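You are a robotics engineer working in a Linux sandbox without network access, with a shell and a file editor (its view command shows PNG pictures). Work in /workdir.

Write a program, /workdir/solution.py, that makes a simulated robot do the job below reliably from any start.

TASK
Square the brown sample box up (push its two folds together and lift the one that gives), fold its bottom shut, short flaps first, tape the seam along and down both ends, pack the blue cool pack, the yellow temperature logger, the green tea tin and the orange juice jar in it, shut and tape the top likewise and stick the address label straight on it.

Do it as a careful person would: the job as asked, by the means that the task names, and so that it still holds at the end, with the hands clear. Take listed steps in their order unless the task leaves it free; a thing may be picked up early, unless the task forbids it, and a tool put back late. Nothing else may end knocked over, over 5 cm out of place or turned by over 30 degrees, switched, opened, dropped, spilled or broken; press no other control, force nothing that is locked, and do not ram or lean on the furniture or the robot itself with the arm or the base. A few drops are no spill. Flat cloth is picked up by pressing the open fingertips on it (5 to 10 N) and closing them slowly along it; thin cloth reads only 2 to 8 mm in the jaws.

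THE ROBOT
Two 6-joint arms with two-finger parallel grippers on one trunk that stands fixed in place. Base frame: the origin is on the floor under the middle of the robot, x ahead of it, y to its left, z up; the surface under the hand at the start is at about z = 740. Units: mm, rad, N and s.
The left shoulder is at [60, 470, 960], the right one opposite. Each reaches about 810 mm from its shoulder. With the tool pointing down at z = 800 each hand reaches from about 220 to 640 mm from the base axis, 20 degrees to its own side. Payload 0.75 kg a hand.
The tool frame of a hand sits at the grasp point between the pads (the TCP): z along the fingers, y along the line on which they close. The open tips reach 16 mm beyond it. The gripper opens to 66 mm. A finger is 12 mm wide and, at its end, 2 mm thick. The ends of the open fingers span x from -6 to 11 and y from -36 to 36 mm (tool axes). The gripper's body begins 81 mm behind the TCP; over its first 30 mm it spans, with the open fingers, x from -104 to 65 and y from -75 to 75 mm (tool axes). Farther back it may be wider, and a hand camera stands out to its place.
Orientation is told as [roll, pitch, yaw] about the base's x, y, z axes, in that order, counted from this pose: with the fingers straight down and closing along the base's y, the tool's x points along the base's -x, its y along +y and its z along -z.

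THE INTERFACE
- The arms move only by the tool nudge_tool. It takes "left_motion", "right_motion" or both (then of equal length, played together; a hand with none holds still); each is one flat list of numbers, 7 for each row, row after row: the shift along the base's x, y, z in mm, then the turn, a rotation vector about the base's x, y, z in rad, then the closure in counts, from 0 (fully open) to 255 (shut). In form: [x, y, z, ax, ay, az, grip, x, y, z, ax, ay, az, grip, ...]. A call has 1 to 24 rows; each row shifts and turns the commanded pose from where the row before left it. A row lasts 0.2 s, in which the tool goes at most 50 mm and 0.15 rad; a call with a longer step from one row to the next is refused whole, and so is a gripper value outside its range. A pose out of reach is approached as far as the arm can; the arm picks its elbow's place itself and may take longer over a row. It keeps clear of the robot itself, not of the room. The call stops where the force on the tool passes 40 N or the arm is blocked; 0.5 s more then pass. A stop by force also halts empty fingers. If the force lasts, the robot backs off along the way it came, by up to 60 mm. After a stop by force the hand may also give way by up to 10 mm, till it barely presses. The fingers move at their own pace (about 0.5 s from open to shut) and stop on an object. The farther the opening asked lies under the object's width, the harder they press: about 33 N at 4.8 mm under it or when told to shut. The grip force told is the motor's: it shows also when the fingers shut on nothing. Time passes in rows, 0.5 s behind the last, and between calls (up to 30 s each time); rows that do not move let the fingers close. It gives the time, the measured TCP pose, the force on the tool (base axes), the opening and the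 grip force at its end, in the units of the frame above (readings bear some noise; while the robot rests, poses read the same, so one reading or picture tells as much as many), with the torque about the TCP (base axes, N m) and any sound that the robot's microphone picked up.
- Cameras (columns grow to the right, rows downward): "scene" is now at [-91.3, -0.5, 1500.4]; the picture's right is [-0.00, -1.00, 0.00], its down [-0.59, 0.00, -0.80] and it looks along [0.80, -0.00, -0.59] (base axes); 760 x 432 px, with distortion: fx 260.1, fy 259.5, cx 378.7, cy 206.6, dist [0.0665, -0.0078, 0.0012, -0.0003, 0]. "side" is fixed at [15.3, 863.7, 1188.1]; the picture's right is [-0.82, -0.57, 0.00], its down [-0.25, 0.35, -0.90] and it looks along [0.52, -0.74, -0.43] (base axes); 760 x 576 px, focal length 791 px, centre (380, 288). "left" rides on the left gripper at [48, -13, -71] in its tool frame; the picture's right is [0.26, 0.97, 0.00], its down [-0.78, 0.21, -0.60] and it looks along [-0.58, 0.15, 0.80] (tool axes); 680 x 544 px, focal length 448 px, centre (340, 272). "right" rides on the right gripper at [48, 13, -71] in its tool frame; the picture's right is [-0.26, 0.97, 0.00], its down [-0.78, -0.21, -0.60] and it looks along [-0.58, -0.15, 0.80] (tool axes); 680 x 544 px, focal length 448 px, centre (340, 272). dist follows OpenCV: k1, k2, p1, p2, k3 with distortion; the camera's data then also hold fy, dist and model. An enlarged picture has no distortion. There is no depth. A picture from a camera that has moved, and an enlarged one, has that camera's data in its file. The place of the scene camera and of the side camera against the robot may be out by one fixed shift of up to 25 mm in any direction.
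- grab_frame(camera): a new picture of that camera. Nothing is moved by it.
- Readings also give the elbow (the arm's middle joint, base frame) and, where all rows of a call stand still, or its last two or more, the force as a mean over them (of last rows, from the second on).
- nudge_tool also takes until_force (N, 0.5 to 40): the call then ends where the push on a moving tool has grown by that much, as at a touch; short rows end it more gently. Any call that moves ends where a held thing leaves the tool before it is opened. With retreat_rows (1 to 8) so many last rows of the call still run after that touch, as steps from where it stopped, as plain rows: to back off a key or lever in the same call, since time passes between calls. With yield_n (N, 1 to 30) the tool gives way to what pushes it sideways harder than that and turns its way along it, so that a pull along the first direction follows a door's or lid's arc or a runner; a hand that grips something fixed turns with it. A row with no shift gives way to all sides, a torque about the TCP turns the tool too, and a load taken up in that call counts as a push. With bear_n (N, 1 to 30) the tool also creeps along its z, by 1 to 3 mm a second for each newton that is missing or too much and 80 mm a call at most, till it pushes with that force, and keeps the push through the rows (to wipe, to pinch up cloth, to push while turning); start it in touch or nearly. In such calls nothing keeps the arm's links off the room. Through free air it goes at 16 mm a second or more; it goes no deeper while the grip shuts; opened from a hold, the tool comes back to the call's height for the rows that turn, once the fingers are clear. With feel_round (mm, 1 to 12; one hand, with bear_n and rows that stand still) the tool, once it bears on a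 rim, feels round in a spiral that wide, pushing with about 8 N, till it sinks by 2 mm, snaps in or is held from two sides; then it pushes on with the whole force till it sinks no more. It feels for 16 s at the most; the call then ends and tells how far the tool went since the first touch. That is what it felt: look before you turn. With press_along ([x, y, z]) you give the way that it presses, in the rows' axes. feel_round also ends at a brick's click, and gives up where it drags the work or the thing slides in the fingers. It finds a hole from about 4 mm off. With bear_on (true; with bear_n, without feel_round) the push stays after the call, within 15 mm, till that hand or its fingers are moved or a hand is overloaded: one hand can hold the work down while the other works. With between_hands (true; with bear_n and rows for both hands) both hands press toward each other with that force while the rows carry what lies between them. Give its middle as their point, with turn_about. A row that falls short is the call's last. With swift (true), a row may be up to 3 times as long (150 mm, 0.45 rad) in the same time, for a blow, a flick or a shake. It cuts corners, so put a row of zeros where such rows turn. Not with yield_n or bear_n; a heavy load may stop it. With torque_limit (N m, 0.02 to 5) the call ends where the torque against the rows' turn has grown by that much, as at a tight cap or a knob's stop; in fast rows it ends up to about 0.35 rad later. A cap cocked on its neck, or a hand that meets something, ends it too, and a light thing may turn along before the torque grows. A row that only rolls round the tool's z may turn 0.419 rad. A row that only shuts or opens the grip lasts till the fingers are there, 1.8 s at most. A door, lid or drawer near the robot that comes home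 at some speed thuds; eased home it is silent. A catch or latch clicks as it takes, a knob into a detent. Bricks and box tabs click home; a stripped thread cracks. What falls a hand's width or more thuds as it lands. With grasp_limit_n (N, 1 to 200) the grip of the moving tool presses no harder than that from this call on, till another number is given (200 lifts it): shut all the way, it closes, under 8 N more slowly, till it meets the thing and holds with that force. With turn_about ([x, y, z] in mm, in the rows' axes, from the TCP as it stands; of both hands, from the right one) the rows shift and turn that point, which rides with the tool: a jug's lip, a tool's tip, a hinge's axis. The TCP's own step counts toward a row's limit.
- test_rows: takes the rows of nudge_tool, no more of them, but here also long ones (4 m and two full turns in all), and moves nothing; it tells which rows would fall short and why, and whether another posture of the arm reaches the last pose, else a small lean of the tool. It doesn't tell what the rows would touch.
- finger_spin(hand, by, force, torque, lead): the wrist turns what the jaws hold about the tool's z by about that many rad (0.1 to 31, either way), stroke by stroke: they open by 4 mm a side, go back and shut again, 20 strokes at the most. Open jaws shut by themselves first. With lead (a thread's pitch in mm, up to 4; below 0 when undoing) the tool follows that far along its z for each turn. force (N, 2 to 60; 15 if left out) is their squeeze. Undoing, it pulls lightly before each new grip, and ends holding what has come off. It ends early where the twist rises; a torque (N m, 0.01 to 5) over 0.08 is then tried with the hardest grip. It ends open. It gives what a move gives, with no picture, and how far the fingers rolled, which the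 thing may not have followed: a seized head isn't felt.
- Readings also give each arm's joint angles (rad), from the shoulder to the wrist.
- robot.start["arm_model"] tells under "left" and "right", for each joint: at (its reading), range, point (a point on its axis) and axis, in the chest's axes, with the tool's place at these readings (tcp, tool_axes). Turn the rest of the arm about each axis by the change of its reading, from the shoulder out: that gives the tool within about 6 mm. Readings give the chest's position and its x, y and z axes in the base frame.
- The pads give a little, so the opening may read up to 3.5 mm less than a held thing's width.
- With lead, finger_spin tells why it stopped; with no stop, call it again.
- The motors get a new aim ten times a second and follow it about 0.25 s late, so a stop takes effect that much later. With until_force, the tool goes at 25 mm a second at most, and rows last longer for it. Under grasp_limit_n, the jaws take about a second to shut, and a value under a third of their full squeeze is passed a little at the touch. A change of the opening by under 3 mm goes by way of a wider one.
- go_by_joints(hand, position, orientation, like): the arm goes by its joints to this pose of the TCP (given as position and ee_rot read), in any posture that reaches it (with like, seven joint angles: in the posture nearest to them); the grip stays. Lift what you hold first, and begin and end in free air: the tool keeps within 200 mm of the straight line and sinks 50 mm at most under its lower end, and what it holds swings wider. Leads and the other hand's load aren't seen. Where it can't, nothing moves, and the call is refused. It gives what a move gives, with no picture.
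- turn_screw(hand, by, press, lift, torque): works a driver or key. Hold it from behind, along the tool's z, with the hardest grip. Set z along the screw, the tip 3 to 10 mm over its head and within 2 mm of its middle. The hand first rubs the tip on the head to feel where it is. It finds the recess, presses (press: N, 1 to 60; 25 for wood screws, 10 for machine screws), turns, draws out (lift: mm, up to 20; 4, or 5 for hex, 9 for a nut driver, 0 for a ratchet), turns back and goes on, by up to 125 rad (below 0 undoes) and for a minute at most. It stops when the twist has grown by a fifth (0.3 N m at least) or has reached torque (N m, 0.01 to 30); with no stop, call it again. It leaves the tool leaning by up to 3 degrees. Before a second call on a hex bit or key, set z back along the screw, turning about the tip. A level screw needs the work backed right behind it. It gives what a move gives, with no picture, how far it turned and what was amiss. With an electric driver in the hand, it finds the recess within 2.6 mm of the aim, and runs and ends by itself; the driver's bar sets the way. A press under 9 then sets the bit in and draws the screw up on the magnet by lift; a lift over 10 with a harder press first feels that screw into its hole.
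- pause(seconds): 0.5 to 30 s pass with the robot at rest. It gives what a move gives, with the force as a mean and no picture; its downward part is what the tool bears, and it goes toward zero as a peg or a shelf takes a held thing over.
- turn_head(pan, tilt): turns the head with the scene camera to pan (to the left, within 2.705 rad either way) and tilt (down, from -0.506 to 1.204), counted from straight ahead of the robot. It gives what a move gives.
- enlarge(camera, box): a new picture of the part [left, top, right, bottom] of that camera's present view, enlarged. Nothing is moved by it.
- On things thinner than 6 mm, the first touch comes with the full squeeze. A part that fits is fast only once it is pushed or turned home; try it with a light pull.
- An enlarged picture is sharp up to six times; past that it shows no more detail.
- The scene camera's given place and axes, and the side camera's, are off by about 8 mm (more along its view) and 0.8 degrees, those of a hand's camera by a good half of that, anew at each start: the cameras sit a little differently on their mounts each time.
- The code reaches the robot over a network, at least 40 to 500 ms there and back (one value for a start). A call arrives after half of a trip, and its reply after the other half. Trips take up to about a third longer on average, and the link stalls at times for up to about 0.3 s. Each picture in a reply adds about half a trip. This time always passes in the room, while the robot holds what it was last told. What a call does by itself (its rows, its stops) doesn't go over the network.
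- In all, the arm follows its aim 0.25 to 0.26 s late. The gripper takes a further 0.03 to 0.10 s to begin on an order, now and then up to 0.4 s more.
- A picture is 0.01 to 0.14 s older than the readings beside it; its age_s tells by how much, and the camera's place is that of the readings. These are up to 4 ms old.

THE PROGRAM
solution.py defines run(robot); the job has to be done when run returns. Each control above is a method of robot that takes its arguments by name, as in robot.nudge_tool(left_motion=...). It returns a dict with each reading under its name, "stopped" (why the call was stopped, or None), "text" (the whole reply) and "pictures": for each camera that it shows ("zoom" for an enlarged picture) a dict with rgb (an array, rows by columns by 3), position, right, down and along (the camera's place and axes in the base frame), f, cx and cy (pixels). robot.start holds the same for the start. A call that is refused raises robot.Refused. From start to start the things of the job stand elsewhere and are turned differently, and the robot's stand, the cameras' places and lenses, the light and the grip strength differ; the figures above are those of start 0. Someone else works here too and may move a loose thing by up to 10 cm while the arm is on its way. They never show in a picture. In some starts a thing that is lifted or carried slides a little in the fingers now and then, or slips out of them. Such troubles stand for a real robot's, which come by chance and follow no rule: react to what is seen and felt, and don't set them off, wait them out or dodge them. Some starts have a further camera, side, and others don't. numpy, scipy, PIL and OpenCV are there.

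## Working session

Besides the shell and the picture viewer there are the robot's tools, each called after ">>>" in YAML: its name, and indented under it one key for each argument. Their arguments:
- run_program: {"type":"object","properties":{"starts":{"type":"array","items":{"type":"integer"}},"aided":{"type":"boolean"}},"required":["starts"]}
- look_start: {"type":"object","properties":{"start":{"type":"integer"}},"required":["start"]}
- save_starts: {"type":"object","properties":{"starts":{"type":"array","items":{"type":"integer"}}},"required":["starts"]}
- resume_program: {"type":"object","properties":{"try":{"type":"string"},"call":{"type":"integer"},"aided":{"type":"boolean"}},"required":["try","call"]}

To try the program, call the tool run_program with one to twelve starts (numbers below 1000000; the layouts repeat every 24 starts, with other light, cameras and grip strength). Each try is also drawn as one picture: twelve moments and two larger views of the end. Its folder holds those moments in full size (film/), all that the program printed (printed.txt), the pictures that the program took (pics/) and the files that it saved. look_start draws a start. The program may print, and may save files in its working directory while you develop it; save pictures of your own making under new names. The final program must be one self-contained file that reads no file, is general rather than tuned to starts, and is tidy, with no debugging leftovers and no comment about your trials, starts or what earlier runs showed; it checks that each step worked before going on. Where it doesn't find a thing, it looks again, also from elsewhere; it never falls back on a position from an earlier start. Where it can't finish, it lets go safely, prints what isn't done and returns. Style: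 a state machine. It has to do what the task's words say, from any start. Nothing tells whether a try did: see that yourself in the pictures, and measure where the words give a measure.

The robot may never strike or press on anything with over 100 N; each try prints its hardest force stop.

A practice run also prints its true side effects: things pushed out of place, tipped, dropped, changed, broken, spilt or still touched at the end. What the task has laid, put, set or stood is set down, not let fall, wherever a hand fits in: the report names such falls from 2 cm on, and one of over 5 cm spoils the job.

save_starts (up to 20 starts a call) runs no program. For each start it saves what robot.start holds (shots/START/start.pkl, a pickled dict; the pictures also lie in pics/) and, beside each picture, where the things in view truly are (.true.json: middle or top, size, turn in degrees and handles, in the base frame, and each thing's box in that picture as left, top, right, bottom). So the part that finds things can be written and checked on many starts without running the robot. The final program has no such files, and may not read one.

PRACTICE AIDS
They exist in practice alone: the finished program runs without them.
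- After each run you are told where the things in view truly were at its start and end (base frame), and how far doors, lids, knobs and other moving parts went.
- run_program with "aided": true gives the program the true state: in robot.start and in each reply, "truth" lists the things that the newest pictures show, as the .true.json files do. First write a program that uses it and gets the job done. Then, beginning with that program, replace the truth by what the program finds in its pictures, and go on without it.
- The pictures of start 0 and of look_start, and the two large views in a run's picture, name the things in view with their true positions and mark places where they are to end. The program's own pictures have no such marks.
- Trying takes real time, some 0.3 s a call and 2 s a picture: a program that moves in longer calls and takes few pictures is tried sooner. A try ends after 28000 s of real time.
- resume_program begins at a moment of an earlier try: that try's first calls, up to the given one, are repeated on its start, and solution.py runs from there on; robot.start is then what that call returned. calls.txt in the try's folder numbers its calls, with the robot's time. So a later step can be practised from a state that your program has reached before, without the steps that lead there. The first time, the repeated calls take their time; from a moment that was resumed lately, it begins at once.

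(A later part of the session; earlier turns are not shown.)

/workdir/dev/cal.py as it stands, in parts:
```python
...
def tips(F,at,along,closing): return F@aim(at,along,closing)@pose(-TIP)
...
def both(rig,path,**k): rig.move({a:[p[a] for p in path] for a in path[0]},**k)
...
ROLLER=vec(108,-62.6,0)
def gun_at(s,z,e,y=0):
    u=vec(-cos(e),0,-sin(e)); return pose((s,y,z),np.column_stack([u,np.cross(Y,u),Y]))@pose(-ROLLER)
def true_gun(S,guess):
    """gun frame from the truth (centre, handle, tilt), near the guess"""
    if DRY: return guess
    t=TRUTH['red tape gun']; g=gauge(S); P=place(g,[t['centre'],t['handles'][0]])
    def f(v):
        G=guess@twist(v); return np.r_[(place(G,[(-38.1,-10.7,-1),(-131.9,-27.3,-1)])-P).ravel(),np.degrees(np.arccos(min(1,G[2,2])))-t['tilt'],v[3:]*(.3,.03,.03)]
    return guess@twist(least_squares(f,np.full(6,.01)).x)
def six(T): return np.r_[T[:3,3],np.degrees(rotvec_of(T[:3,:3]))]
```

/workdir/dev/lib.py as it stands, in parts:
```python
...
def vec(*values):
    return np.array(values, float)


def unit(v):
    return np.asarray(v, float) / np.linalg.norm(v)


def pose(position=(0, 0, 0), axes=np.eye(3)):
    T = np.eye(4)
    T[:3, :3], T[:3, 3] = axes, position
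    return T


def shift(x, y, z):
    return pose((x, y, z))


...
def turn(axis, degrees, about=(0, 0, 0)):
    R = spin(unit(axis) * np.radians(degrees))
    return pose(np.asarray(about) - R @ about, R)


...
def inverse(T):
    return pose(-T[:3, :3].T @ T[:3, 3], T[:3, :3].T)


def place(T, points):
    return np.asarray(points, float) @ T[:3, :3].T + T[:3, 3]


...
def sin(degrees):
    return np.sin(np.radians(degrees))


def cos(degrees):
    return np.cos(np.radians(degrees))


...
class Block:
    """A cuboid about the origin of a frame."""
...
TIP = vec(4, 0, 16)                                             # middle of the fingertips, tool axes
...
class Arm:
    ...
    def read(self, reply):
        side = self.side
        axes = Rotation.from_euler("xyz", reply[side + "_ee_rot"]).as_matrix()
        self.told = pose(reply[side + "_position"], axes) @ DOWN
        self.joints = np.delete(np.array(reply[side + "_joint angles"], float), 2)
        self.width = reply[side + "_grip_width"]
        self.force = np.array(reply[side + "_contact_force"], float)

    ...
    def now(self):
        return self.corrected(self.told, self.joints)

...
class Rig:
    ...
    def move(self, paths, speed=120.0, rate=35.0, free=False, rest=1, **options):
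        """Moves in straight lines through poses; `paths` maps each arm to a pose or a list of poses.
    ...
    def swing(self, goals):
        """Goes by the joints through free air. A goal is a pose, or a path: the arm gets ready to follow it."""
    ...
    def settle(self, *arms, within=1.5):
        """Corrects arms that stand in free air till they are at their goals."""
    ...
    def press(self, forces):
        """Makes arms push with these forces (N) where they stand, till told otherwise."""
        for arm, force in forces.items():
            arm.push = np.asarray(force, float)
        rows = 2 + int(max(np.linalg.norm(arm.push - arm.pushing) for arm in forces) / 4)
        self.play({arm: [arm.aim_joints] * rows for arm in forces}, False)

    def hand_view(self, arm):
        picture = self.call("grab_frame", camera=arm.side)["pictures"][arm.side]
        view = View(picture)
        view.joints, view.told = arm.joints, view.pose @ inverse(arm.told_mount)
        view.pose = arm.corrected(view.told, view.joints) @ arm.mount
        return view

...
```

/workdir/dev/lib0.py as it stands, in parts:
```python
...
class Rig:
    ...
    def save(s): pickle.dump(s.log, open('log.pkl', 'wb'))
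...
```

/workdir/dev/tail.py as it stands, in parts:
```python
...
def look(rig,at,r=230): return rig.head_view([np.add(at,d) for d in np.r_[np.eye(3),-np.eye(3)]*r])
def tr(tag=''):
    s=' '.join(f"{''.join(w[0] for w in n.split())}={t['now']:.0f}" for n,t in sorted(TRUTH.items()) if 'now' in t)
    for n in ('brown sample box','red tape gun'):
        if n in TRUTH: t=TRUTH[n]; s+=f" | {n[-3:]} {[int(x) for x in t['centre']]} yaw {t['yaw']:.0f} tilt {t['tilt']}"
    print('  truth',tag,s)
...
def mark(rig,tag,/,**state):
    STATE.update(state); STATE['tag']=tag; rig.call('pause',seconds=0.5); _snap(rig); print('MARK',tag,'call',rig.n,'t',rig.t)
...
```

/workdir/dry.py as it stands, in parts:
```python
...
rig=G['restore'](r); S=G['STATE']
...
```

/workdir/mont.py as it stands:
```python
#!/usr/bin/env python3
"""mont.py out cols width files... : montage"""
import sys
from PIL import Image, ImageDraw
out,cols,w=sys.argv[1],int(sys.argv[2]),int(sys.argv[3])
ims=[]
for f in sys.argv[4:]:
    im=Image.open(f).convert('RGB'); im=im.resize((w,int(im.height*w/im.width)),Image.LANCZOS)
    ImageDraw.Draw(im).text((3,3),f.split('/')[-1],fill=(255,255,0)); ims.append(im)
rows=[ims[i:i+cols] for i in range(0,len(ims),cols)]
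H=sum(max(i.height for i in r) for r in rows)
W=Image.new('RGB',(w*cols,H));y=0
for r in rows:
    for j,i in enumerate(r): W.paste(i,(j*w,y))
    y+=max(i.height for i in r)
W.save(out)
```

>>> resume_program:
  try: "022_start3"
  call: 138
  aided: true

```text
start 3: the program ran to its end; ended at 313 s after 29 calls; force stops 0; side effects: parcel back bottom is still touched; parcel front bottom is still touched; parcel gun is still touched; picture: runs/025_start3/film.png
truly, at the start (base frame, mm): brown sample box middle [415.0, 170.0, 742.0], turned -90.0 degrees; blue cool pack middle [585.0, 454.0, 752.0], turned 176.0 degrees; brown sample box inside top [370.0, 170.0, 828.0], turned -90.0 degrees; yellow temperature logger middle [416.0, 466.0, 750.0], turned -163.0 degrees; green tea tin middle [301.0, 328.0, 760.0], turned 100.0 degrees; orange juice jar middle [407.0, 358.0, 770.0], turned 14.0 degrees; address label middle [410.0, -390.0, 815.0], turned -90.0 degrees; brown sample box back bottom flap middle [321.0, 0.0, 752.0], turned to 0.0 degrees (shut 90.0, open 0.0); brown sample box back wall middle [415.0, 0.0, 752.0], turned to 178.0 degrees (shut 90.0, open 0.0); brown sample box back top flap middle [509.0, 0.0, 752.0], turned to 0.0 degrees (shut 90.0, open 0.0); brown sample box front bottom flap middle [321.0, 170.0, 742.0], turned to 0.0 degrees (shut 90.0, open 0.0); brown sample box left bottom flap middle [325.0, 205.0, 749.0], turned to 0.0 degrees (shut 90.0, open 0.0); brown sample box left wall middle [415.0, 205.0, 749.0], turned to 2.0 degrees (shut 90.0, open 0.0); red tape gun middle [424.0, -233.0, 769.0], turned 5.0 degrees; brown sample box front top flap middle [509.0, 170.0, 742.0], turned to 0.0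 degrees (shut 90.0, open 0.0); brown sample box left top flap middle [505.0, 205.0, 749.0], turned to 0.0 degrees (shut 90.0, open 0.0)
truly, at the end (base frame, mm): brown sample box middle [349.0, -81.0, 876.0], turned -31.0 degrees; blue cool pack middle [585.0, 454.0, 752.0], turned 176.0 degrees; brown sample box inside top [394.0, -7.0, 921.0], turned -31.0 degrees; yellow temperature logger middle [416.0, 466.0, 750.0], turned -163.0 degrees; green tea tin middle [301.0, 328.0, 760.0], turned 100.0 degrees; orange juice jar middle [407.0, 358.0, 770.0], turned 14.0 degrees; address label middle [410.0, -390.0, 815.0], turned -90.0 degrees; brown sample box left bottom flap middle [328.0, 31.0, 923.0], turned to 90.0 degrees (shut 90.0, open 0.0); brown sample box front bottom flap middle [372.0, -44.0, 927.0], turned to 90.3 degrees (shut 90.0, open 0.0); red tape gun middle [585.0, -131.0, 1103.0], turned 170.0 degrees; brown sample box back bottom flap middle [422.0, 27.0, 927.0], turned to 90.3 degrees (shut 90.0, open 0.0); brown sample box left wall middle [292.0, 54.0, 876.0], turned to 87.7 degrees (shut 90.0, open 0.0); brown sample box back wall middle [444.0, 64.0, 876.0], turned to 92.3 degrees (shut 90.0, open 0.0); brown sample box right bottom flap middle [465.0, -48.0, 923.0], turned to 90.0 degrees (shut 90.0, open 0.0); brown sample box left top flap middle [292.0, 54.0, 786.0], turned to -0.0 degrees (shut 90.0, open 0.0); brown sample box right wall middle [501.0, -71.0, 876.0], turned to 87.7 degrees (shut 90.0, open 0.0)
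truly, parts that move: brown sample box back bottom flap turns from 90 (shut) to 0 (open) degrees: 0 at the start, 0 to 90.3 on the way, 90.3 at the end; brown sample box back wall turns from 90 (shut) to 0 (open) degrees: 178 at the start, 92.2 to 178 on the way, 92.3 at the end; brown sample box back top flap turns from 90 (shut) to 0 (open) degrees: 0 at the start, -0.5 to 1.3 on the way, 0.7 at the end; brown sample box front bottom flap turns from 90 (shut) to 0 (open) degrees: 0 at the start, 0 to 90.3 on the way, 90.3 at the end; brown sample box left bottom flap turns from 90 (shut) to 0 (open) degrees: 0 at the start, 0 to 90.1 on the way, 90 at the end; brown sample box left wall turns from 90 (shut) to 0 (open) degrees: 2 at the start, 2 to 87.8 on the way, 87.7 at the end; brown sample box front top flap turns from 90 (shut) to 0 (open) degrees: 0 at the start, 0 to 2.5 on the way, 0.7 at the end; brown sample box left top flap turns from 90 (shut) to 0 (open) degrees: 0 at the start, 0 to 0 on the way, -0 at the end
  truth 90 bbf=82 btf=-0 bw=92 fbf=80 ftf=2 lbf=90 ltf=-0 lw=88 rbf=90 | box [348, -83, 876] yaw -31 tilt 90
141  l [408.4  23.2 954.8] err [-0.7 -3.   8.6] [-1.2  0.2  0.2] F [ 0.5 -1.7  7. ] w 51.7
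141  r [375.7 -31.9 956.2] err [ 1.3  0.8 10.1] [ 1.3 -1.   0.1] F [-1.6 -1.7  6. ] w 52.1
  truth pressed bbf=90 btf=-0 bw=92 fbf=90 ftf=2 lbf=90 ltf=-0 lw=88 rbf=90 | box [348, -83, 876] yaw -31 tilt 90
143  l [407.9  22.9 945.8] err [-1.2 -3.3 -0.4] [-0.7  0.  -0.2] F [ 0.8  0.  14.3] w 52.0
143  r [375.6 -31.6 945.5] err [ 1.2  1.1 -0.7] [ 0.2 -0.4 -0. ] F [-3.2 -3.9 11.1] w 52.1
  truth off bbf=48 btf=1 bw=92 fbf=47 ftf=1 lbf=89 ltf=-0 lw=88 rbf=90 rtf=-0 | box [349, -81, 876] yaw -31 tilt 90
155 lifted r [ 382.4 -247.7  923.7] err [3.6 1.2 3. ] [ 0.5 -0.2 -0. ] F [ 1.  -0.5 -9.6] w 21.9
158 holds l [349.5  23.1 942.6] err [ 0.1 -0.8 -2.3] [ 0.1 -0.3 -0.2] F [-4.3  5.7 27.4] w 65.1
  truth held bbf=90 bw=92 fbf=90 lbf=90 ltf=-0 lw=88 rbf=90 rw=88 | box [350, -81, 876] yaw -31 tilt 90 | gun [428, -231, 926] yaw 5 tilt 1
165 ready r [ 566.5 -117.6 1146.9] err [ 1.1  0.5 -3.1] [0.1 0.3 0. ] F [ 3.8  1.5 -1.7] w 21.9
[ 0.5  0.3  1.2  0.8  0.7 -0.9]
  truth  bbf=90 bw=92 fbf=90 lbf=90 ltf=-0 lw=88 rbf=90 rw=88 | box [349, -81, 876] yaw -31 tilt 90 | gun [585, -132, 1104] yaw 166 tilt 90
in hand [-1.4  3.5  1.9  0.4 -0.1  0.6]
MARK ready call 167 t 313.3
real 64 cpu 1
```

```bash
cd /workdir; ./lv '*' 4 480
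```

```text
(no output)
```

View /workdir/v/m.png

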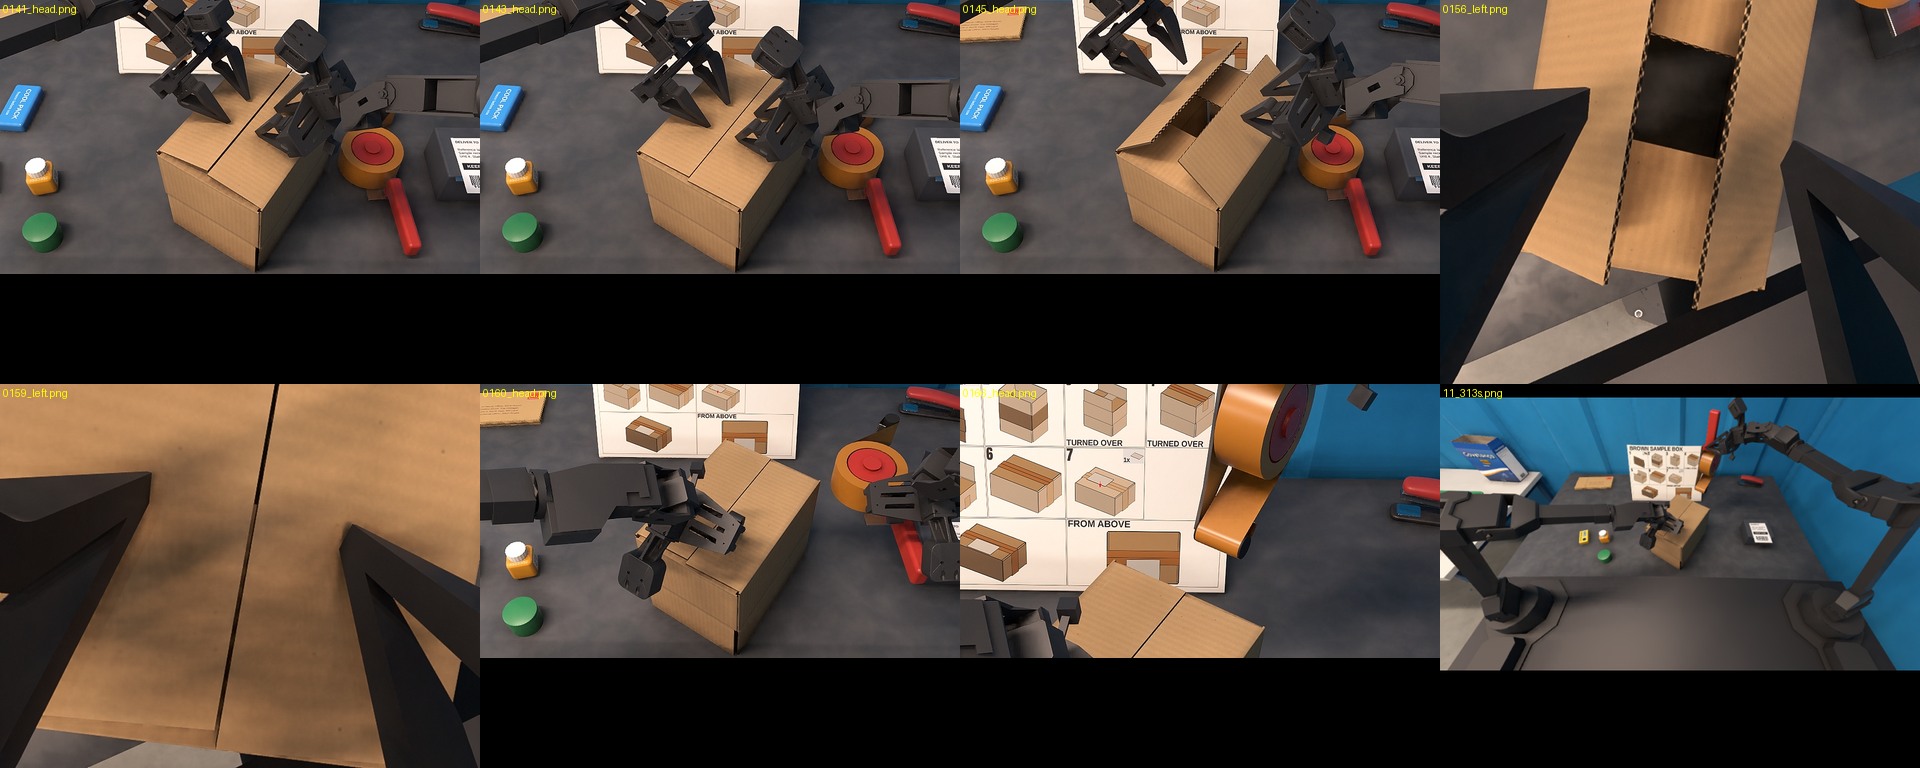

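```bash
cd /workdir
cat > dev/e16.py <<'E'
def main(rig,S,tag):
    L,R=rig.arms; B=S['B']; M=B@shift(0,0,52.5)@turn(Z,90); g=S['g']; I=inverse(M)
    R.push_point=place(inverse(g),ROLLER); P=lambda s,z,e:M@gun_at(s,z,e)@g
    def st(t,pic=False):
        G=I@R.now@inverse(g); print(rig.n,t,'roller',place(G,ROLLER),'e %.0f'%np.degrees(np.arctan2(-G[2,0],-G[0,0])),'F',I[:3,:3]@R.force,'w',R.width,'L',place(I@L.now,TIP))
        if pic: look(rig,place(M@G,ROLLER),110); tr(); print('   in hand',six(g@inverse(R.now)@true_gun(S,M@G)) if 'red tape gun' in TRUTH else '')
    W=135.7
    rig.move({R:P(-160,-55,88)},free=True); rig.settle(R); st('near')
    rig.move({R:P(-W,-55,88)},speed=30); st('touch'); rig.press({R:4*M[:3,0]}); st('press',1)
    for z in (-35,-15,0): rig.move({R:P(-W,z,88)},speed=40); st(z)
    st('edge',1)
    for a in (45,90):
        R.push=4*(cos(a)*M[:3,0]-sin(a)*Z); rig.move({R:P(-123.7-12*cos(a),12*sin(a),88)},speed=30); st(a)
    st('top',1); rig.move({R:P(-90,12,84)},speed=40); st(-90,1); rig.move({R:P(-50,12,80)},speed=40); st(-50,1); rig.move({R:P(-20,12,80)},speed=40); st(-20,1)
    mark(rig,'half',**S)
E
./b dev/cal.py dev/e16.py && ./dry.py 3 025:167 | tail -1
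```

```text
dry ok 187 calls 23 s
```

>>> resume_program:
  try: "025_start3"
  call: 167
  aided: true

```text
start 3: the program ran to its end; ended at 341 s after 22 calls; force stops 0; side effects: parcel back bottom is still touched; parcel front bottom is still touched; parcel gun is still touched; picture: runs/026_start3/film.png
truly, at the start (base frame, mm): brown sample box middle [415.0, 170.0, 742.0], turned -90.0 degrees; blue cool pack middle [585.0, 454.0, 752.0], turned 176.0 degrees; brown sample box inside top [370.0, 170.0, 828.0], turned -90.0 degrees; yellow temperature logger middle [416.0, 466.0, 750.0], turned -163.0 degrees; green tea tin middle [301.0, 328.0, 760.0], turned 100.0 degrees; orange juice jar middle [407.0, 358.0, 770.0], turned 14.0 degrees; address label middle [410.0, -390.0, 815.0], turned -90.0 degrees; brown sample box back bottom flap middle [321.0, 0.0, 752.0], turned to 0.0 degrees (shut 90.0, open 0.0); brown sample box back wall middle [415.0, 0.0, 752.0], turned to 178.0 degrees (shut 90.0, open 0.0); brown sample box back top flap middle [509.0, 0.0, 752.0], turned to 0.0 degrees (shut 90.0, open 0.0); brown sample box front bottom flap middle [321.0, 170.0, 742.0], turned to 0.0 degrees (shut 90.0, open 0.0); brown sample box left bottom flap middle [325.0, 205.0, 749.0], turned to 0.0 degrees (shut 90.0, open 0.0); brown sample box left wall middle [415.0, 205.0, 749.0], turned to 2.0 degrees (shut 90.0, open 0.0); red tape gun middle [424.0, -233.0, 769.0], turned 5.0 degrees; brown sample box front top flap middle [509.0, 170.0, 742.0], turned to 0.0 degrees (shut 90.0, open 0.0); brown sample box left top flap middle [505.0, 205.0, 749.0], turned to 0.0 degrees (shut 90.0, open 0.0)
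truly, at the end (base frame, mm): brown sample box middle [349.0, -82.0, 876.0], turned -31.0 degrees; blue cool pack middle [585.0, 454.0, 752.0], turned 176.0 degrees; brown sample box inside top [394.0, -8.0, 921.0], turned -31.0 degrees; yellow temperature logger middle [416.0, 466.0, 750.0], turned -163.0 degrees; green tea tin middle [301.0, 328.0, 760.0], turned 100.0 degrees; orange juice jar middle [407.0, 358.0, 770.0], turned 14.0 degrees; address label middle [410.0, -390.0, 815.0], turned -90.0 degrees; brown sample box left bottom flap middle [328.0, 30.0, 923.0], turned to 90.0 degrees (shut 90.0, open 0.0); brown sample box front bottom flap middle [371.0, -45.0, 927.0], turned to 90.3 degrees (shut 90.0, open 0.0); red tape gun middle [439.0, -33.0, 1088.0], turned -33.0 degrees; brown sample box back bottom flap middle [422.0, 26.0, 927.0], turned to 90.3 degrees (shut 90.0, open 0.0); brown sample box left wall middle [292.0, 53.0, 876.0], turned to 87.7 degrees (shut 90.0, open 0.0); brown sample box back wall middle [444.0, 64.0, 876.0], turned to 92.3 degrees (shut 90.0, open 0.0); brown sample box right bottom flap middle [465.0, -48.0, 923.0], turned to 90.0 degrees (shut 90.0, open 0.0); brown sample box left top flap middle [292.0, 53.0, 786.0], turned to -0.0 degrees (shut 90.0, open 0.0); brown sample box right wall middle [501.0, -72.0, 876.0], turned to 87.7 degrees (shut 90.0, open 0.0)
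truly, parts that move: brown sample box back bottom flap turns from 90 (shut) to 0 (open) degrees: 0 at the start, 0 to 90.3 on the way, 90.3 at the end; brown sample box back wall turns from 90 (shut) to 0 (open) degrees: 178 at the start, 92.2 to 178 on the way, 92.3 at the end; brown sample box back top flap turns from 90 (shut) to 0 (open) degrees: 0 at the start, -0.5 to 1.3 on the way, 0.5 at the end; brown sample box front bottom flap turns from 90 (shut) to 0 (open) degrees: 0 at the start, 0 to 90.3 on the way, 90.3 at the end; brown sample box left bottom flap turns from 90 (shut) to 0 (open) degrees: 0 at the start, 0 to 90.1 on the way, 90 at the end; brown sample box left wall turns from 90 (shut) to 0 (open) degrees: 2 at the start, 2 to 87.8 on the way, 87.7 at the end; brown sample box front top flap turns from 90 (shut) to 0 (open) degrees: 0 at the start, 0 to 2.5 on the way, 1.5 at the end; brown sample box left top flap turns from 90 (shut) to 0 (open) degrees: 0 at the start, 0 to 0 on the way, -0 at the end
172 near roller [-158.6   -0.2  -56.5] e 88 F [ 0.9  3.3 -3.1] w 21.8 L [38.9  1.7  3.3]
173 touch roller [-138.2   -3.5  -56.9] e 89 F [-5.  -9.2 -4.7] w 21.8 L [38.9  1.9  3.3]
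174 press roller [-135.6   -3.6  -56.4] e 89 F [-9.  -9.3 -4.7] w 21.8 L [39.   1.9  3.3]
  truth  bbf=90 bw=92 fbf=90 lbf=90 ltf=-0 lw=88 rbf=90 rw=88 | box [349, -82, 876] yaw -31 tilt 90 | gun [552, -106, 1019] yaw -24 tilt 90
   in hand [ 0.8 -0.7  0.2 -0.  -0.  -0.4]
176 -35 roller [-134.3   -2.5  -40. ] e 89 F [-3.6  0.6 -8.7] w 21.8 L [39.   2.1  3.4]
177 -15 roller [-134.    -2.5  -19.4] e 89 F [-3.3 -0.1 -8.4] w 21.8 L [39.   2.   3.3]
178 0 roller [-129.5   -3.6    0.1] e 90 F [-2.2 -1.  -7.7] w 21.8 L [39.   1.8  3.2]
178 edge roller [-129.5   -3.6    0.1] e 90 F [-2.2 -1.  -7.7] w 21.8 L [39.   1.8  3.2]
  truth  bbf=90 bw=92 fbf=90 ftf=1 lbf=90 ltf=-0 lw=88 rbf=90 rw=88 | box [349, -82, 876] yaw -31 tilt 90 | gun [550, -104, 1075] yaw 32 tilt 90
   in hand [ 0.   0.1 -0.2 -0.5  0.2  0.5]
180 45 roller [-129.3   -0.3   -0.4] e 89 F [-2.2  0.3 -7. ] w 21.8 L [39.   1.8  3.1]
181 90 roller [-130.7    3.3   -1.4] e 88 F [-6.7 -9.3 -2. ] w 21.8 L [39.   1.8  3.1]
181 top roller [-130.7    3.3   -1.4] e 88 F [-6.7 -9.3 -2. ] w 21.8 L [39.   1.8  3.1]
  truth  bbf=90 bw=92 fbf=90 ftf=1 lbf=90 ltf=-0 lw=88 rbf=90 rw=88 | box [349, -82, 876] yaw -31 tilt 90 | gun [545, -104, 1075] yaw -55 tilt 89
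   in hand [-0.1  0.3 -0.6 -0.   0.3  0.6]
  ! 183 ['heard: rip']
183 -90 roller [-91.6  -0.3   7.2] e 84 F [-4.1 -8.5  0.2] w 21.8 L [39.   1.9  3.1]
  truth  bbf=90 bw=92 fbf=90 lbf=90 ltf=-0 lw=88 rbf=90 rw=88 | box [349, -82, 876] yaw -31 tilt 90 | gun [506, -78, 1086] yaw -34 tilt 90
   in hand [ 0.2  0.9 -0.1  0.3  0.2  0.8]
185 -50 roller [-51.5  -0.7   7.2] e 80 F [-3.6 -7.8  1.3] w 21.8 L [38.9  1.8  3.1]
  truth  bbf=90 bw=92 fbf=90 lbf=90 ltf=-0 lw=88 rbf=90 rw=88 | box [349, -82, 876] yaw -31 tilt 90 | gun [464, -50, 1088] yaw -33 tilt 90
   in hand [ 0.   1.1 -0.5 -0.4  0.4  0.7]
  ! 187 ['heard: rip']
187 -20 roller [-22.8  -0.8   7.1] e 80 F [-2.1 -8.8  1.4] w 21.8 L [38.8  1.9  3.1]
  truth  bbf=90 bw=92 fbf=90 lbf=90 ltf=-0 lw=88 rbf=90 rw=88 | box [349, -82, 876] yaw -31 tilt 90 | gun [439, -33, 1088] yaw -33 tilt 90
   in hand [ 0.1 -0.3 -0.6  0.1  0.2  0. ]
MARK half call 189 t 340.6
real 46 cpu 1
```

```bash
cd /workdir; ./lv '*' 4 480
```

```text
(no output)
```

View /workdir/v/m.png

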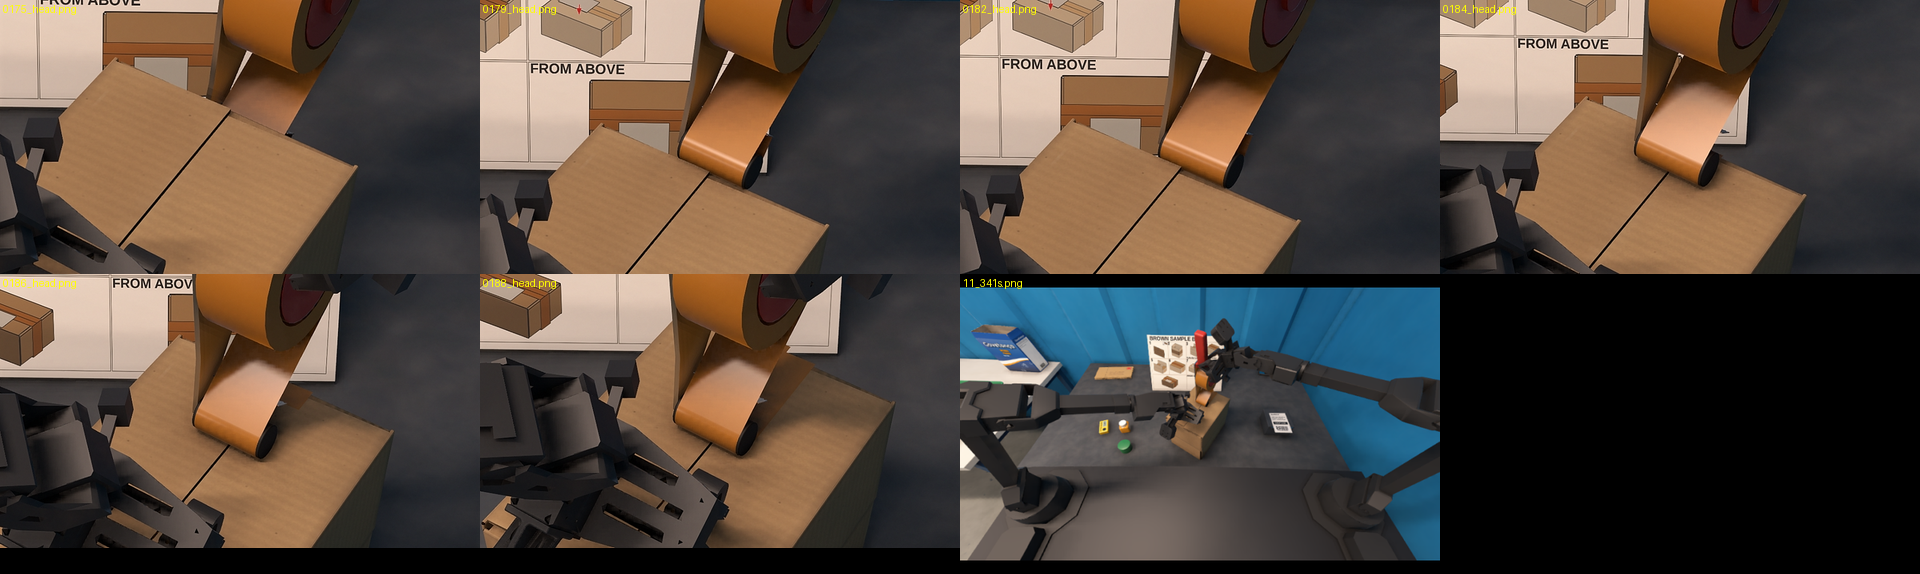

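```bash
cd /workdir; python3 mont.py v/m.png 2 760 runs/026_start3/views/0179_head.png runs/026_start3/views/0188_head.png; ls runs/026_start3/film; python3 -c "
from PIL import Image
im=Image.open('runs/026_start3/film.png'); print(im.size); w,h=im.size; im.crop((0,int(h*.55),w,h)).save('v/n.png')"
```

```text
00_263s.png
01_263s.png
02_277s.png
03_277s.png
04_295s.png
05_295s.png
06_312s.png
07_312s.png
08_328s.png
09_328s.png
10_341s.png
11_341s.png
(1280, 1000)
```

View /workdir/v/m.png

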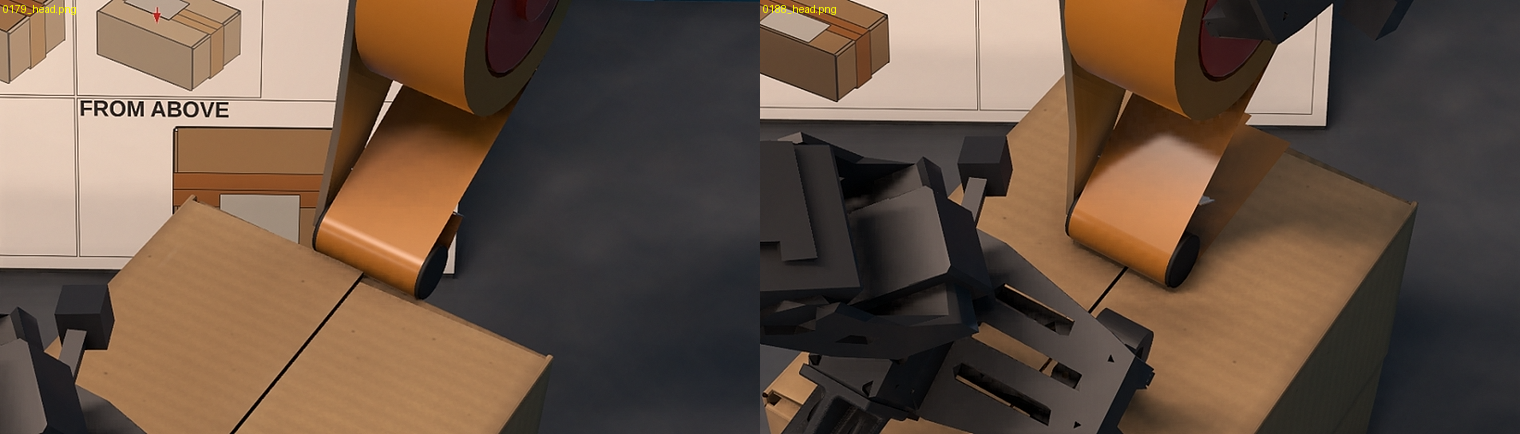

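View /workdir/v/n.png

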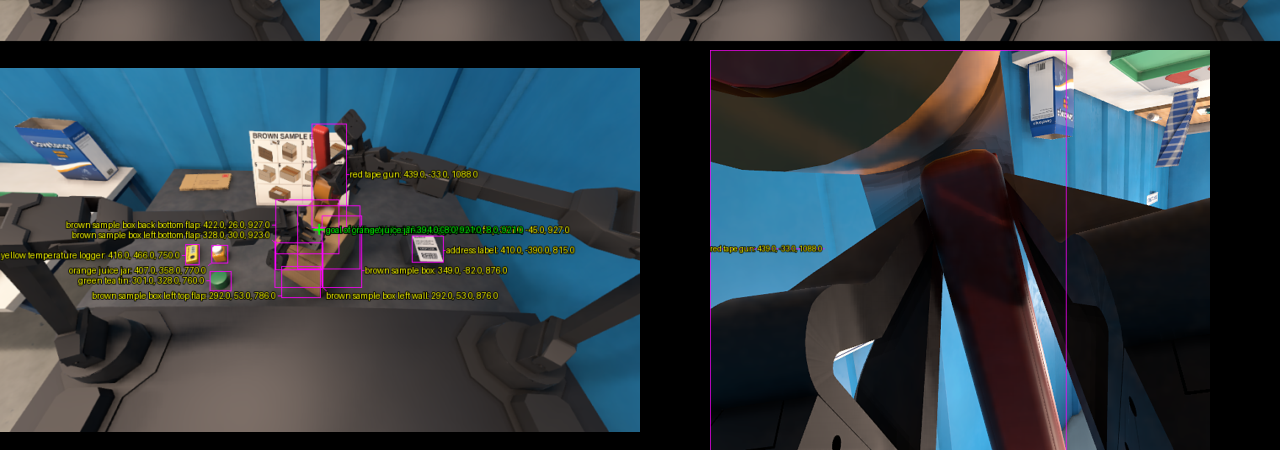

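```bash
cd /workdir
ls runs/004_start3/pics runs/004_start3/*.png runs/003_start0/pics | head -80; ls runs/006_start3/views runs/007_start3/views 2>/dev/null | head -40; ls v
```

```text
runs/004_start3/film.png

runs/003_start0/pics:
000_left.json
000_left.png
000_right.json
000_right.png
000_scene.json
000_scene.png
000_side.json
000_side.png
002_zoom.json
002_zoom.png
003_zoom.json
003_zoom.png
004_zoom.json
004_zoom.png
005_zoom.json
005_zoom.png
006_zoom.json
006_zoom.png
007_zoom.json
007_zoom.png

runs/004_start3/pics:
000_left.json
000_left.png
000_right.json
000_right.png
000_scene.json
000_scene.png
000_side.json
000_side.png
014_right.json
014_right.png
017_right.json
017_right.png
019_right.json
019_right.png
022_right.json
022_right.png
024_right.json
024_right.png
028_right.json
028_right.png
030_right.json
030_right.png
033_right.json
033_right.png
035_right.json
035_right.png
038_right.json
038_right.png
040_right.json
040_right.png
044_right.json
044_right.png
047_right.json
047_right.png
048_scene.json
048_scene.png
all0.png
all1.png
cal3.pkl
fits.pkl
m.png
n.png
```

```bash
cd /workdir; cat > dev/e17.py <<'E'
def main(rig,S,tag):
    L,R=rig.arms; B=S['B']; M=B@shift(0,0,52.5)@turn(Z,90); g=S['g']; I=inverse(M)
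    R.push_point=place(inverse(g),ROLLER); P=lambda s,z,e:M@gun_at(s,z,e)@g
    def st(t,pic=False):
        G=I@R.now@inverse(g); print(rig.n,t,'roller',place(G,ROLLER),'e %.0f'%np.degrees(np.arctan2(-G[2,0],-G[0,0])),'F',I[:3,:3]@R.force,'w',R.width,'L',place(I@L.now,TIP))
        if pic: look(rig,place(M@G,ROLLER),110); tr()
    H=lambda z,e=45:tips(M,(-10,-68,z),(0,cos(e),-sin(e)),-X)
    L.push=0*Z; rig.move({L:[shift(0,0,40)@L.goal,shift(0,80,110)@L.goal]},speed=80); st('let go',1)
    rig.obstacles=[Block(B@shift(0,0,-43),(89,124,96))]
    rig.swing({L:[H(50),H(0)]}); rig.hand_view(L); rig.move({L:H(4)},speed=50); rig.press({L:-12*Z}); mark(rig,'side',**S)
    rig.move({R:P(60,10,65)},speed=50); st(60,1); rig.move({R:P(120,10,50)},speed=50); st(120,1)
    for a in (45,90):
        R.push=4*(-sin(a)*M[:3,0]-cos(a)*Z); rig.move({R:P(122+10*sin(a),10*cos(a)-3,48)},speed=30); st(a)
    rig.move({R:P(132,-30,44)},speed=30); st(-30,1); rig.move({R:P(132,-65,42)},speed=30); st(-65,1); mark(rig,'down',**S)
    for e in (50,58,66): rig.move({R:P(132+(e-50)*.4,-65,e)},speed=30); st(e,1)
    R.push=0*Z; rig.move({R:P(170,-65,60)},speed=30); st('off',1)
    rig.move({R:P(180,60,60)}); eye=vec(-60,0,1480); at=vec(380,-200,1150); z=unit(eye-at); u=unit(np.cross(z,-X)); G=pose(at,np.c_[u,np.cross(z,u),z])@shift(-80,45,0)
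    rig.swing({R:[G@g]}); look(rig,at,75); look(rig,place(M,(0,0,0)),150)
E
./b dev/cal.py dev/e17.py && ./dry.py 3 026:189 | tail -1
```

```text
DRY FAIL Trouble('the right arm does not reach') [('main', 896), ('swing', 414)] [(np.float64(-0.31), array([ 1.2,  1.1,  0.2,  1.7, -2.1,  2.1]), array([ 1.2,  1.1,  0.2,  1.7, -2.1,  2.1]), array([ 1.2,  1.1,  0.2,  1.7, -2.1,  2.1]))]
```

```bash
cd /workdir; python3 - <<'E'
s=open('dev/e17.py').read().split('\n')
s=[l for l in s if 'G@g]' not in l and 'eye=' not in l]
s.insert(-1,"    rig.move({R:P(180,80,60)}); st('up',1); rig.move({R:P(-100,100,80)}); L.push=0*Z; rig.move({L:H(100)}); look(rig,place(M,(0,0,-30)),120); look(rig,vec(800,130,870),130)")
open('dev/e17.py','w').write('\n'.join(s))
E
./b dev/cal.py dev/e17.py && ./dry.py 3 026:189 | tail -1
```

```text
dry ok 219 calls 44 s
```

>>> resume_program:
  try: "026_start3"
  call: 189
  aided: true

```text
start 3: the program ran to its end; ended at 392 s after 32 calls; force stops 0; side effects: parcel gun is still touched; picture: runs/027_start3/film.png
truly, at the start (base frame, mm): brown sample box middle [415.0, 170.0, 742.0], turned -90.0 degrees; blue cool pack middle [585.0, 454.0, 752.0], turned 176.0 degrees; brown sample box inside top [370.0, 170.0, 828.0], turned -90.0 degrees; yellow temperature logger middle [416.0, 466.0, 750.0], turned -163.0 degrees; green tea tin middle [301.0, 328.0, 760.0], turned 100.0 degrees; orange juice jar middle [407.0, 358.0, 770.0], turned 14.0 degrees; address label middle [410.0, -390.0, 815.0], turned -90.0 degrees; brown sample box back bottom flap middle [321.0, 0.0, 752.0], turned to 0.0 degrees (shut 90.0, open 0.0); brown sample box back wall middle [415.0, 0.0, 752.0], turned to 178.0 degrees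 (shut 90.0, open 0.0); brown sample box back top flap middle [509.0, 0.0, 752.0], turned to 0.0 degrees (shut 90.0, open 0.0); brown sample box front bottom flap middle [321.0, 170.0, 742.0], turned to 0.0 degrees (shut 90.0, open 0.0); brown sample box left bottom flap middle [325.0, 205.0, 749.0], turned to 0.0 degrees (shut 90.0, open 0.0); brown sample box left wall middle [415.0, 205.0, 749.0], turned to 2.0 degrees (shut 90.0, open 0.0); red tape gun middle [424.0, -233.0, 769.0], turned 5.0 degrees; brown sample box front top flap middle [509.0, 170.0, 742.0], turned to 0.0 degrees (shut 90.0, open 0.0); brown sample box left top flap middle [505.0, 205.0, 749.0], turned to 0.0 degrees (shut 90.0, open 0.0)
truly, at the end (base frame, mm): brown sample box middle [348.0, -79.0, 876.0], turned -31.0 degrees; blue cool pack middle [585.0, 454.0, 752.0], turned 176.0 degrees; brown sample box inside top [393.0, -5.0, 921.0], turned -31.0 degrees; yellow temperature logger middle [416.0, 466.0, 750.0], turned -163.0 degrees; green tea tin middle [301.0, 328.0, 760.0], turned 100.0 degrees; orange juice jar middle [407.0, 358.0, 770.0], turned 14.0 degrees; address label middle [410.0, -390.0, 815.0], turned -90.0 degrees; red tape gun middle [502.0, -81.0, 1179.0], turned -39.0 degrees; brown sample box back bottom flap middle [421.0, 29.0, 927.0], turned to 90.3 degrees (shut 90.0, open 0.0); brown sample box right bottom flap middle [463.0, -46.0, 923.0], turned to 90.0 degrees (shut 90.0, open 0.0); brown sample box back wall middle [443.0, 66.0, 876.0], turned to 92.3 degrees (shut 90.0, open 0.0); brown sample box front bottom flap middle [370.0, -42.0, 927.0], turned to 90.2 degrees (shut 90.0, open 0.0); brown sample box left bottom flap middle [327.0, 33.0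, 923.0], turned to 90.3 degrees (shut 90.0, open 0.0); brown sample box left wall middle [291.0, 57.0, 876.0], turned to 87.7 degrees (shut 90.0, open 0.0); brown sample box back top flap middle [443.0, 66.0, 783.0], turned to 0.8 degrees (shut 90.0, open 0.0); brown sample box left top flap middle [291.0, 57.0, 787.0], turned to -0.0 degrees (shut 90.0, open 0.0)
truly, parts that move: brown sample box back bottom flap turns from 90 (shut) to 0 (open) degrees: 0 at the start, 0 to 90.3 on the way, 90.3 at the end; brown sample box back wall turns from 90 (shut) to 0 (open) degrees: 178 at the start, 92.3 to 178 on the way, 92.3 at the end; brown sample box back top flap turns from 90 (shut) to 0 (open) degrees: 0 at the start, 0 to 1.9 on the way, 0.8 at the end; brown sample box front bottom flap turns from 90 (shut) to 0 (open) degrees: 0 at the start, 0 to 90.3 on the way, 90.2 at the end; brown sample box left bottom flap turns from 90 (shut) to 0 (open) degrees: 0 at the start, 0 to 90.3 on the way, 90.3 at the end; brown sample box left wall turns from 90 (shut) to 0 (open) degrees: 2 at the start, 2 to 87.7 on the way, 87.7 at the end; brown sample box front top flap turns from 90 (shut) to 0 (open) degrees: 0 at the start, 0 to 1.5 on the way, 1.5 at the end; brown sample box left top flap turns from 90 (shut) to 0 (open) degrees: 0 at the start, 0 to 0 on the way, -0 at the end
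box [348, -77, 876] yaw -31 tilt 90 | gun [438, -33, 1088] yaw -33 tilt 90
MARK side call 196 t 354.9
  ! 197 ['heard: rip, rip']
197 60 roller [54.   0.3  7.4] e 65 F [-3.3  5.7  0.7] w 21.8 L [-12.4 -65.4   3.7]
  truth  bbf=90 btf=1 bw=92 fbf=90 lbf=90 ltf=-0 lw=88 rbf=90 | box [348, -78, 876] yaw -31 tilt 90 | gun [340, 31, 1090] yaw -33 tilt 90
  ! 199 ['heard: rip, rip']
199 120 roller [114.5   2.1   7.6] e 50 F [-4.9  7.5 -0.1] w 21.8 L [-12.6 -65.3   3.6]
  truth  bbf=90 btf=1 bw=92 fbf=90 lbf=90 ltf=-0 lw=88 rbf=90 | box [348, -78, 876] yaw -31 tilt 90 | gun [257, 84, 1081] yaw -34 tilt 90
201 45 roller [113.3  -0.1   8. ] e 46 F [-6.2  6.6  0.1] w 21.8 L [-13.  -65.2   3.7]
202 90 roller [113.   -0.4   8.1] e 46 F [ 1.8 -1.2  2. ] w 21.8 L [-13.  -65.2   3.7]
  ! 203 ['heard: rip']
203 -30 roller [107.4  -6.1   2.3] e 38 F [ 1.4 -0.4  7.6] w 22.3 L [-13.  -65.2   3.6]
  truth  bbf=90 btf=1 bw=92 fbf=90 lbf=90 ltf=-0 lw=88 rbf=90 | box [348, -78, 876] yaw -31 tilt 90 | gun [241, 99, 1064] yaw -32 tilt 90
  ! 205 ['heard: rip']
205 -65 roller [104.2  -9.3 -24.2] e 34 F [ 0.9 -1.4  8.5] w 25.3 L [-13.1 -65.1   3.6]
  truth  bbf=90 btf=1 bw=92 fbf=90 lbf=90 ltf=-0 lw=88 rbf=90 | box [348, -78, 876] yaw -31 tilt 90 | gun [237, 105, 1040] yaw -35 tilt 84
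MARK down call 207 t 372.4
208 50 roller [105.7 -10.9 -22.8] e 43 F [ 6.3 -5.9  7.4] w 25.8 L [-13.1 -64.9   3.6]
  truth  bbf=90 btf=1 bw=92 fbf=90 lbf=90 ltf=-0 lw=88 rbf=90 | box [348, -79, 876] yaw -31 tilt 90 | gun [254, 93, 1055] yaw -35 tilt 84
210 58 roller [105.5 -14.2 -19.2] e 51 F [ 5.1 -5.4  9.2] w 25.8 L [-13.2 -64.9   3.6]
  truth  bbf=90 btf=1 bw=92 fbf=90 lbf=90 ltf=-0 lw=88 rbf=90 | box [348, -79, 876] yaw -31 tilt 90 | gun [272, 82, 1067] yaw -34 tilt 84
212 66 roller [107.1 -16.2 -14.8] e 59 F [ 4.4 -4.3 12.2] w 25.9 L [-13.3 -64.8   3.6]
  truth  bbf=90 btf=1 bw=92 fbf=90 lbf=90 ltf=-0 lw=88 rbf=90 | box [348, -78, 876] yaw -31 tilt 90 | gun [289, 70, 1076] yaw -33 tilt 86
  ! 214 ['heard: rip']
214 off roller [144.8 -10.6 -29.5] e 54 F [-5.2  5.8  8.8] w 28.7 L [-12.9 -64.5   3.5]
  truth  bbf=90 btf=1 bw=92 fbf=90 lbf=90 ltf=-0 lw=88 rbf=90 | box [348, -79, 876] yaw -31 tilt 90 | gun [246, 97, 1063] yaw -36 tilt 80
  ! 216 ['heard: rip, snap']
216 up roller [180.2   2.   80.6] e 61 F [-6.5  9.7 -9.7] w 22.5 L [-13.  -64.3   3.7]
  truth  bbf=90 btf=1 bw=92 fbf=90 lbf=90 ltf=-0 lw=88 rbf=90 | box [348, -79, 876] yaw -31 tilt 90 | gun [221, 101, 1158] yaw -40 tilt 88
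real 127 cpu 1
```

```bash
cd /workdir; ./lv '*head' 4 500
```

```text
(no output)
```

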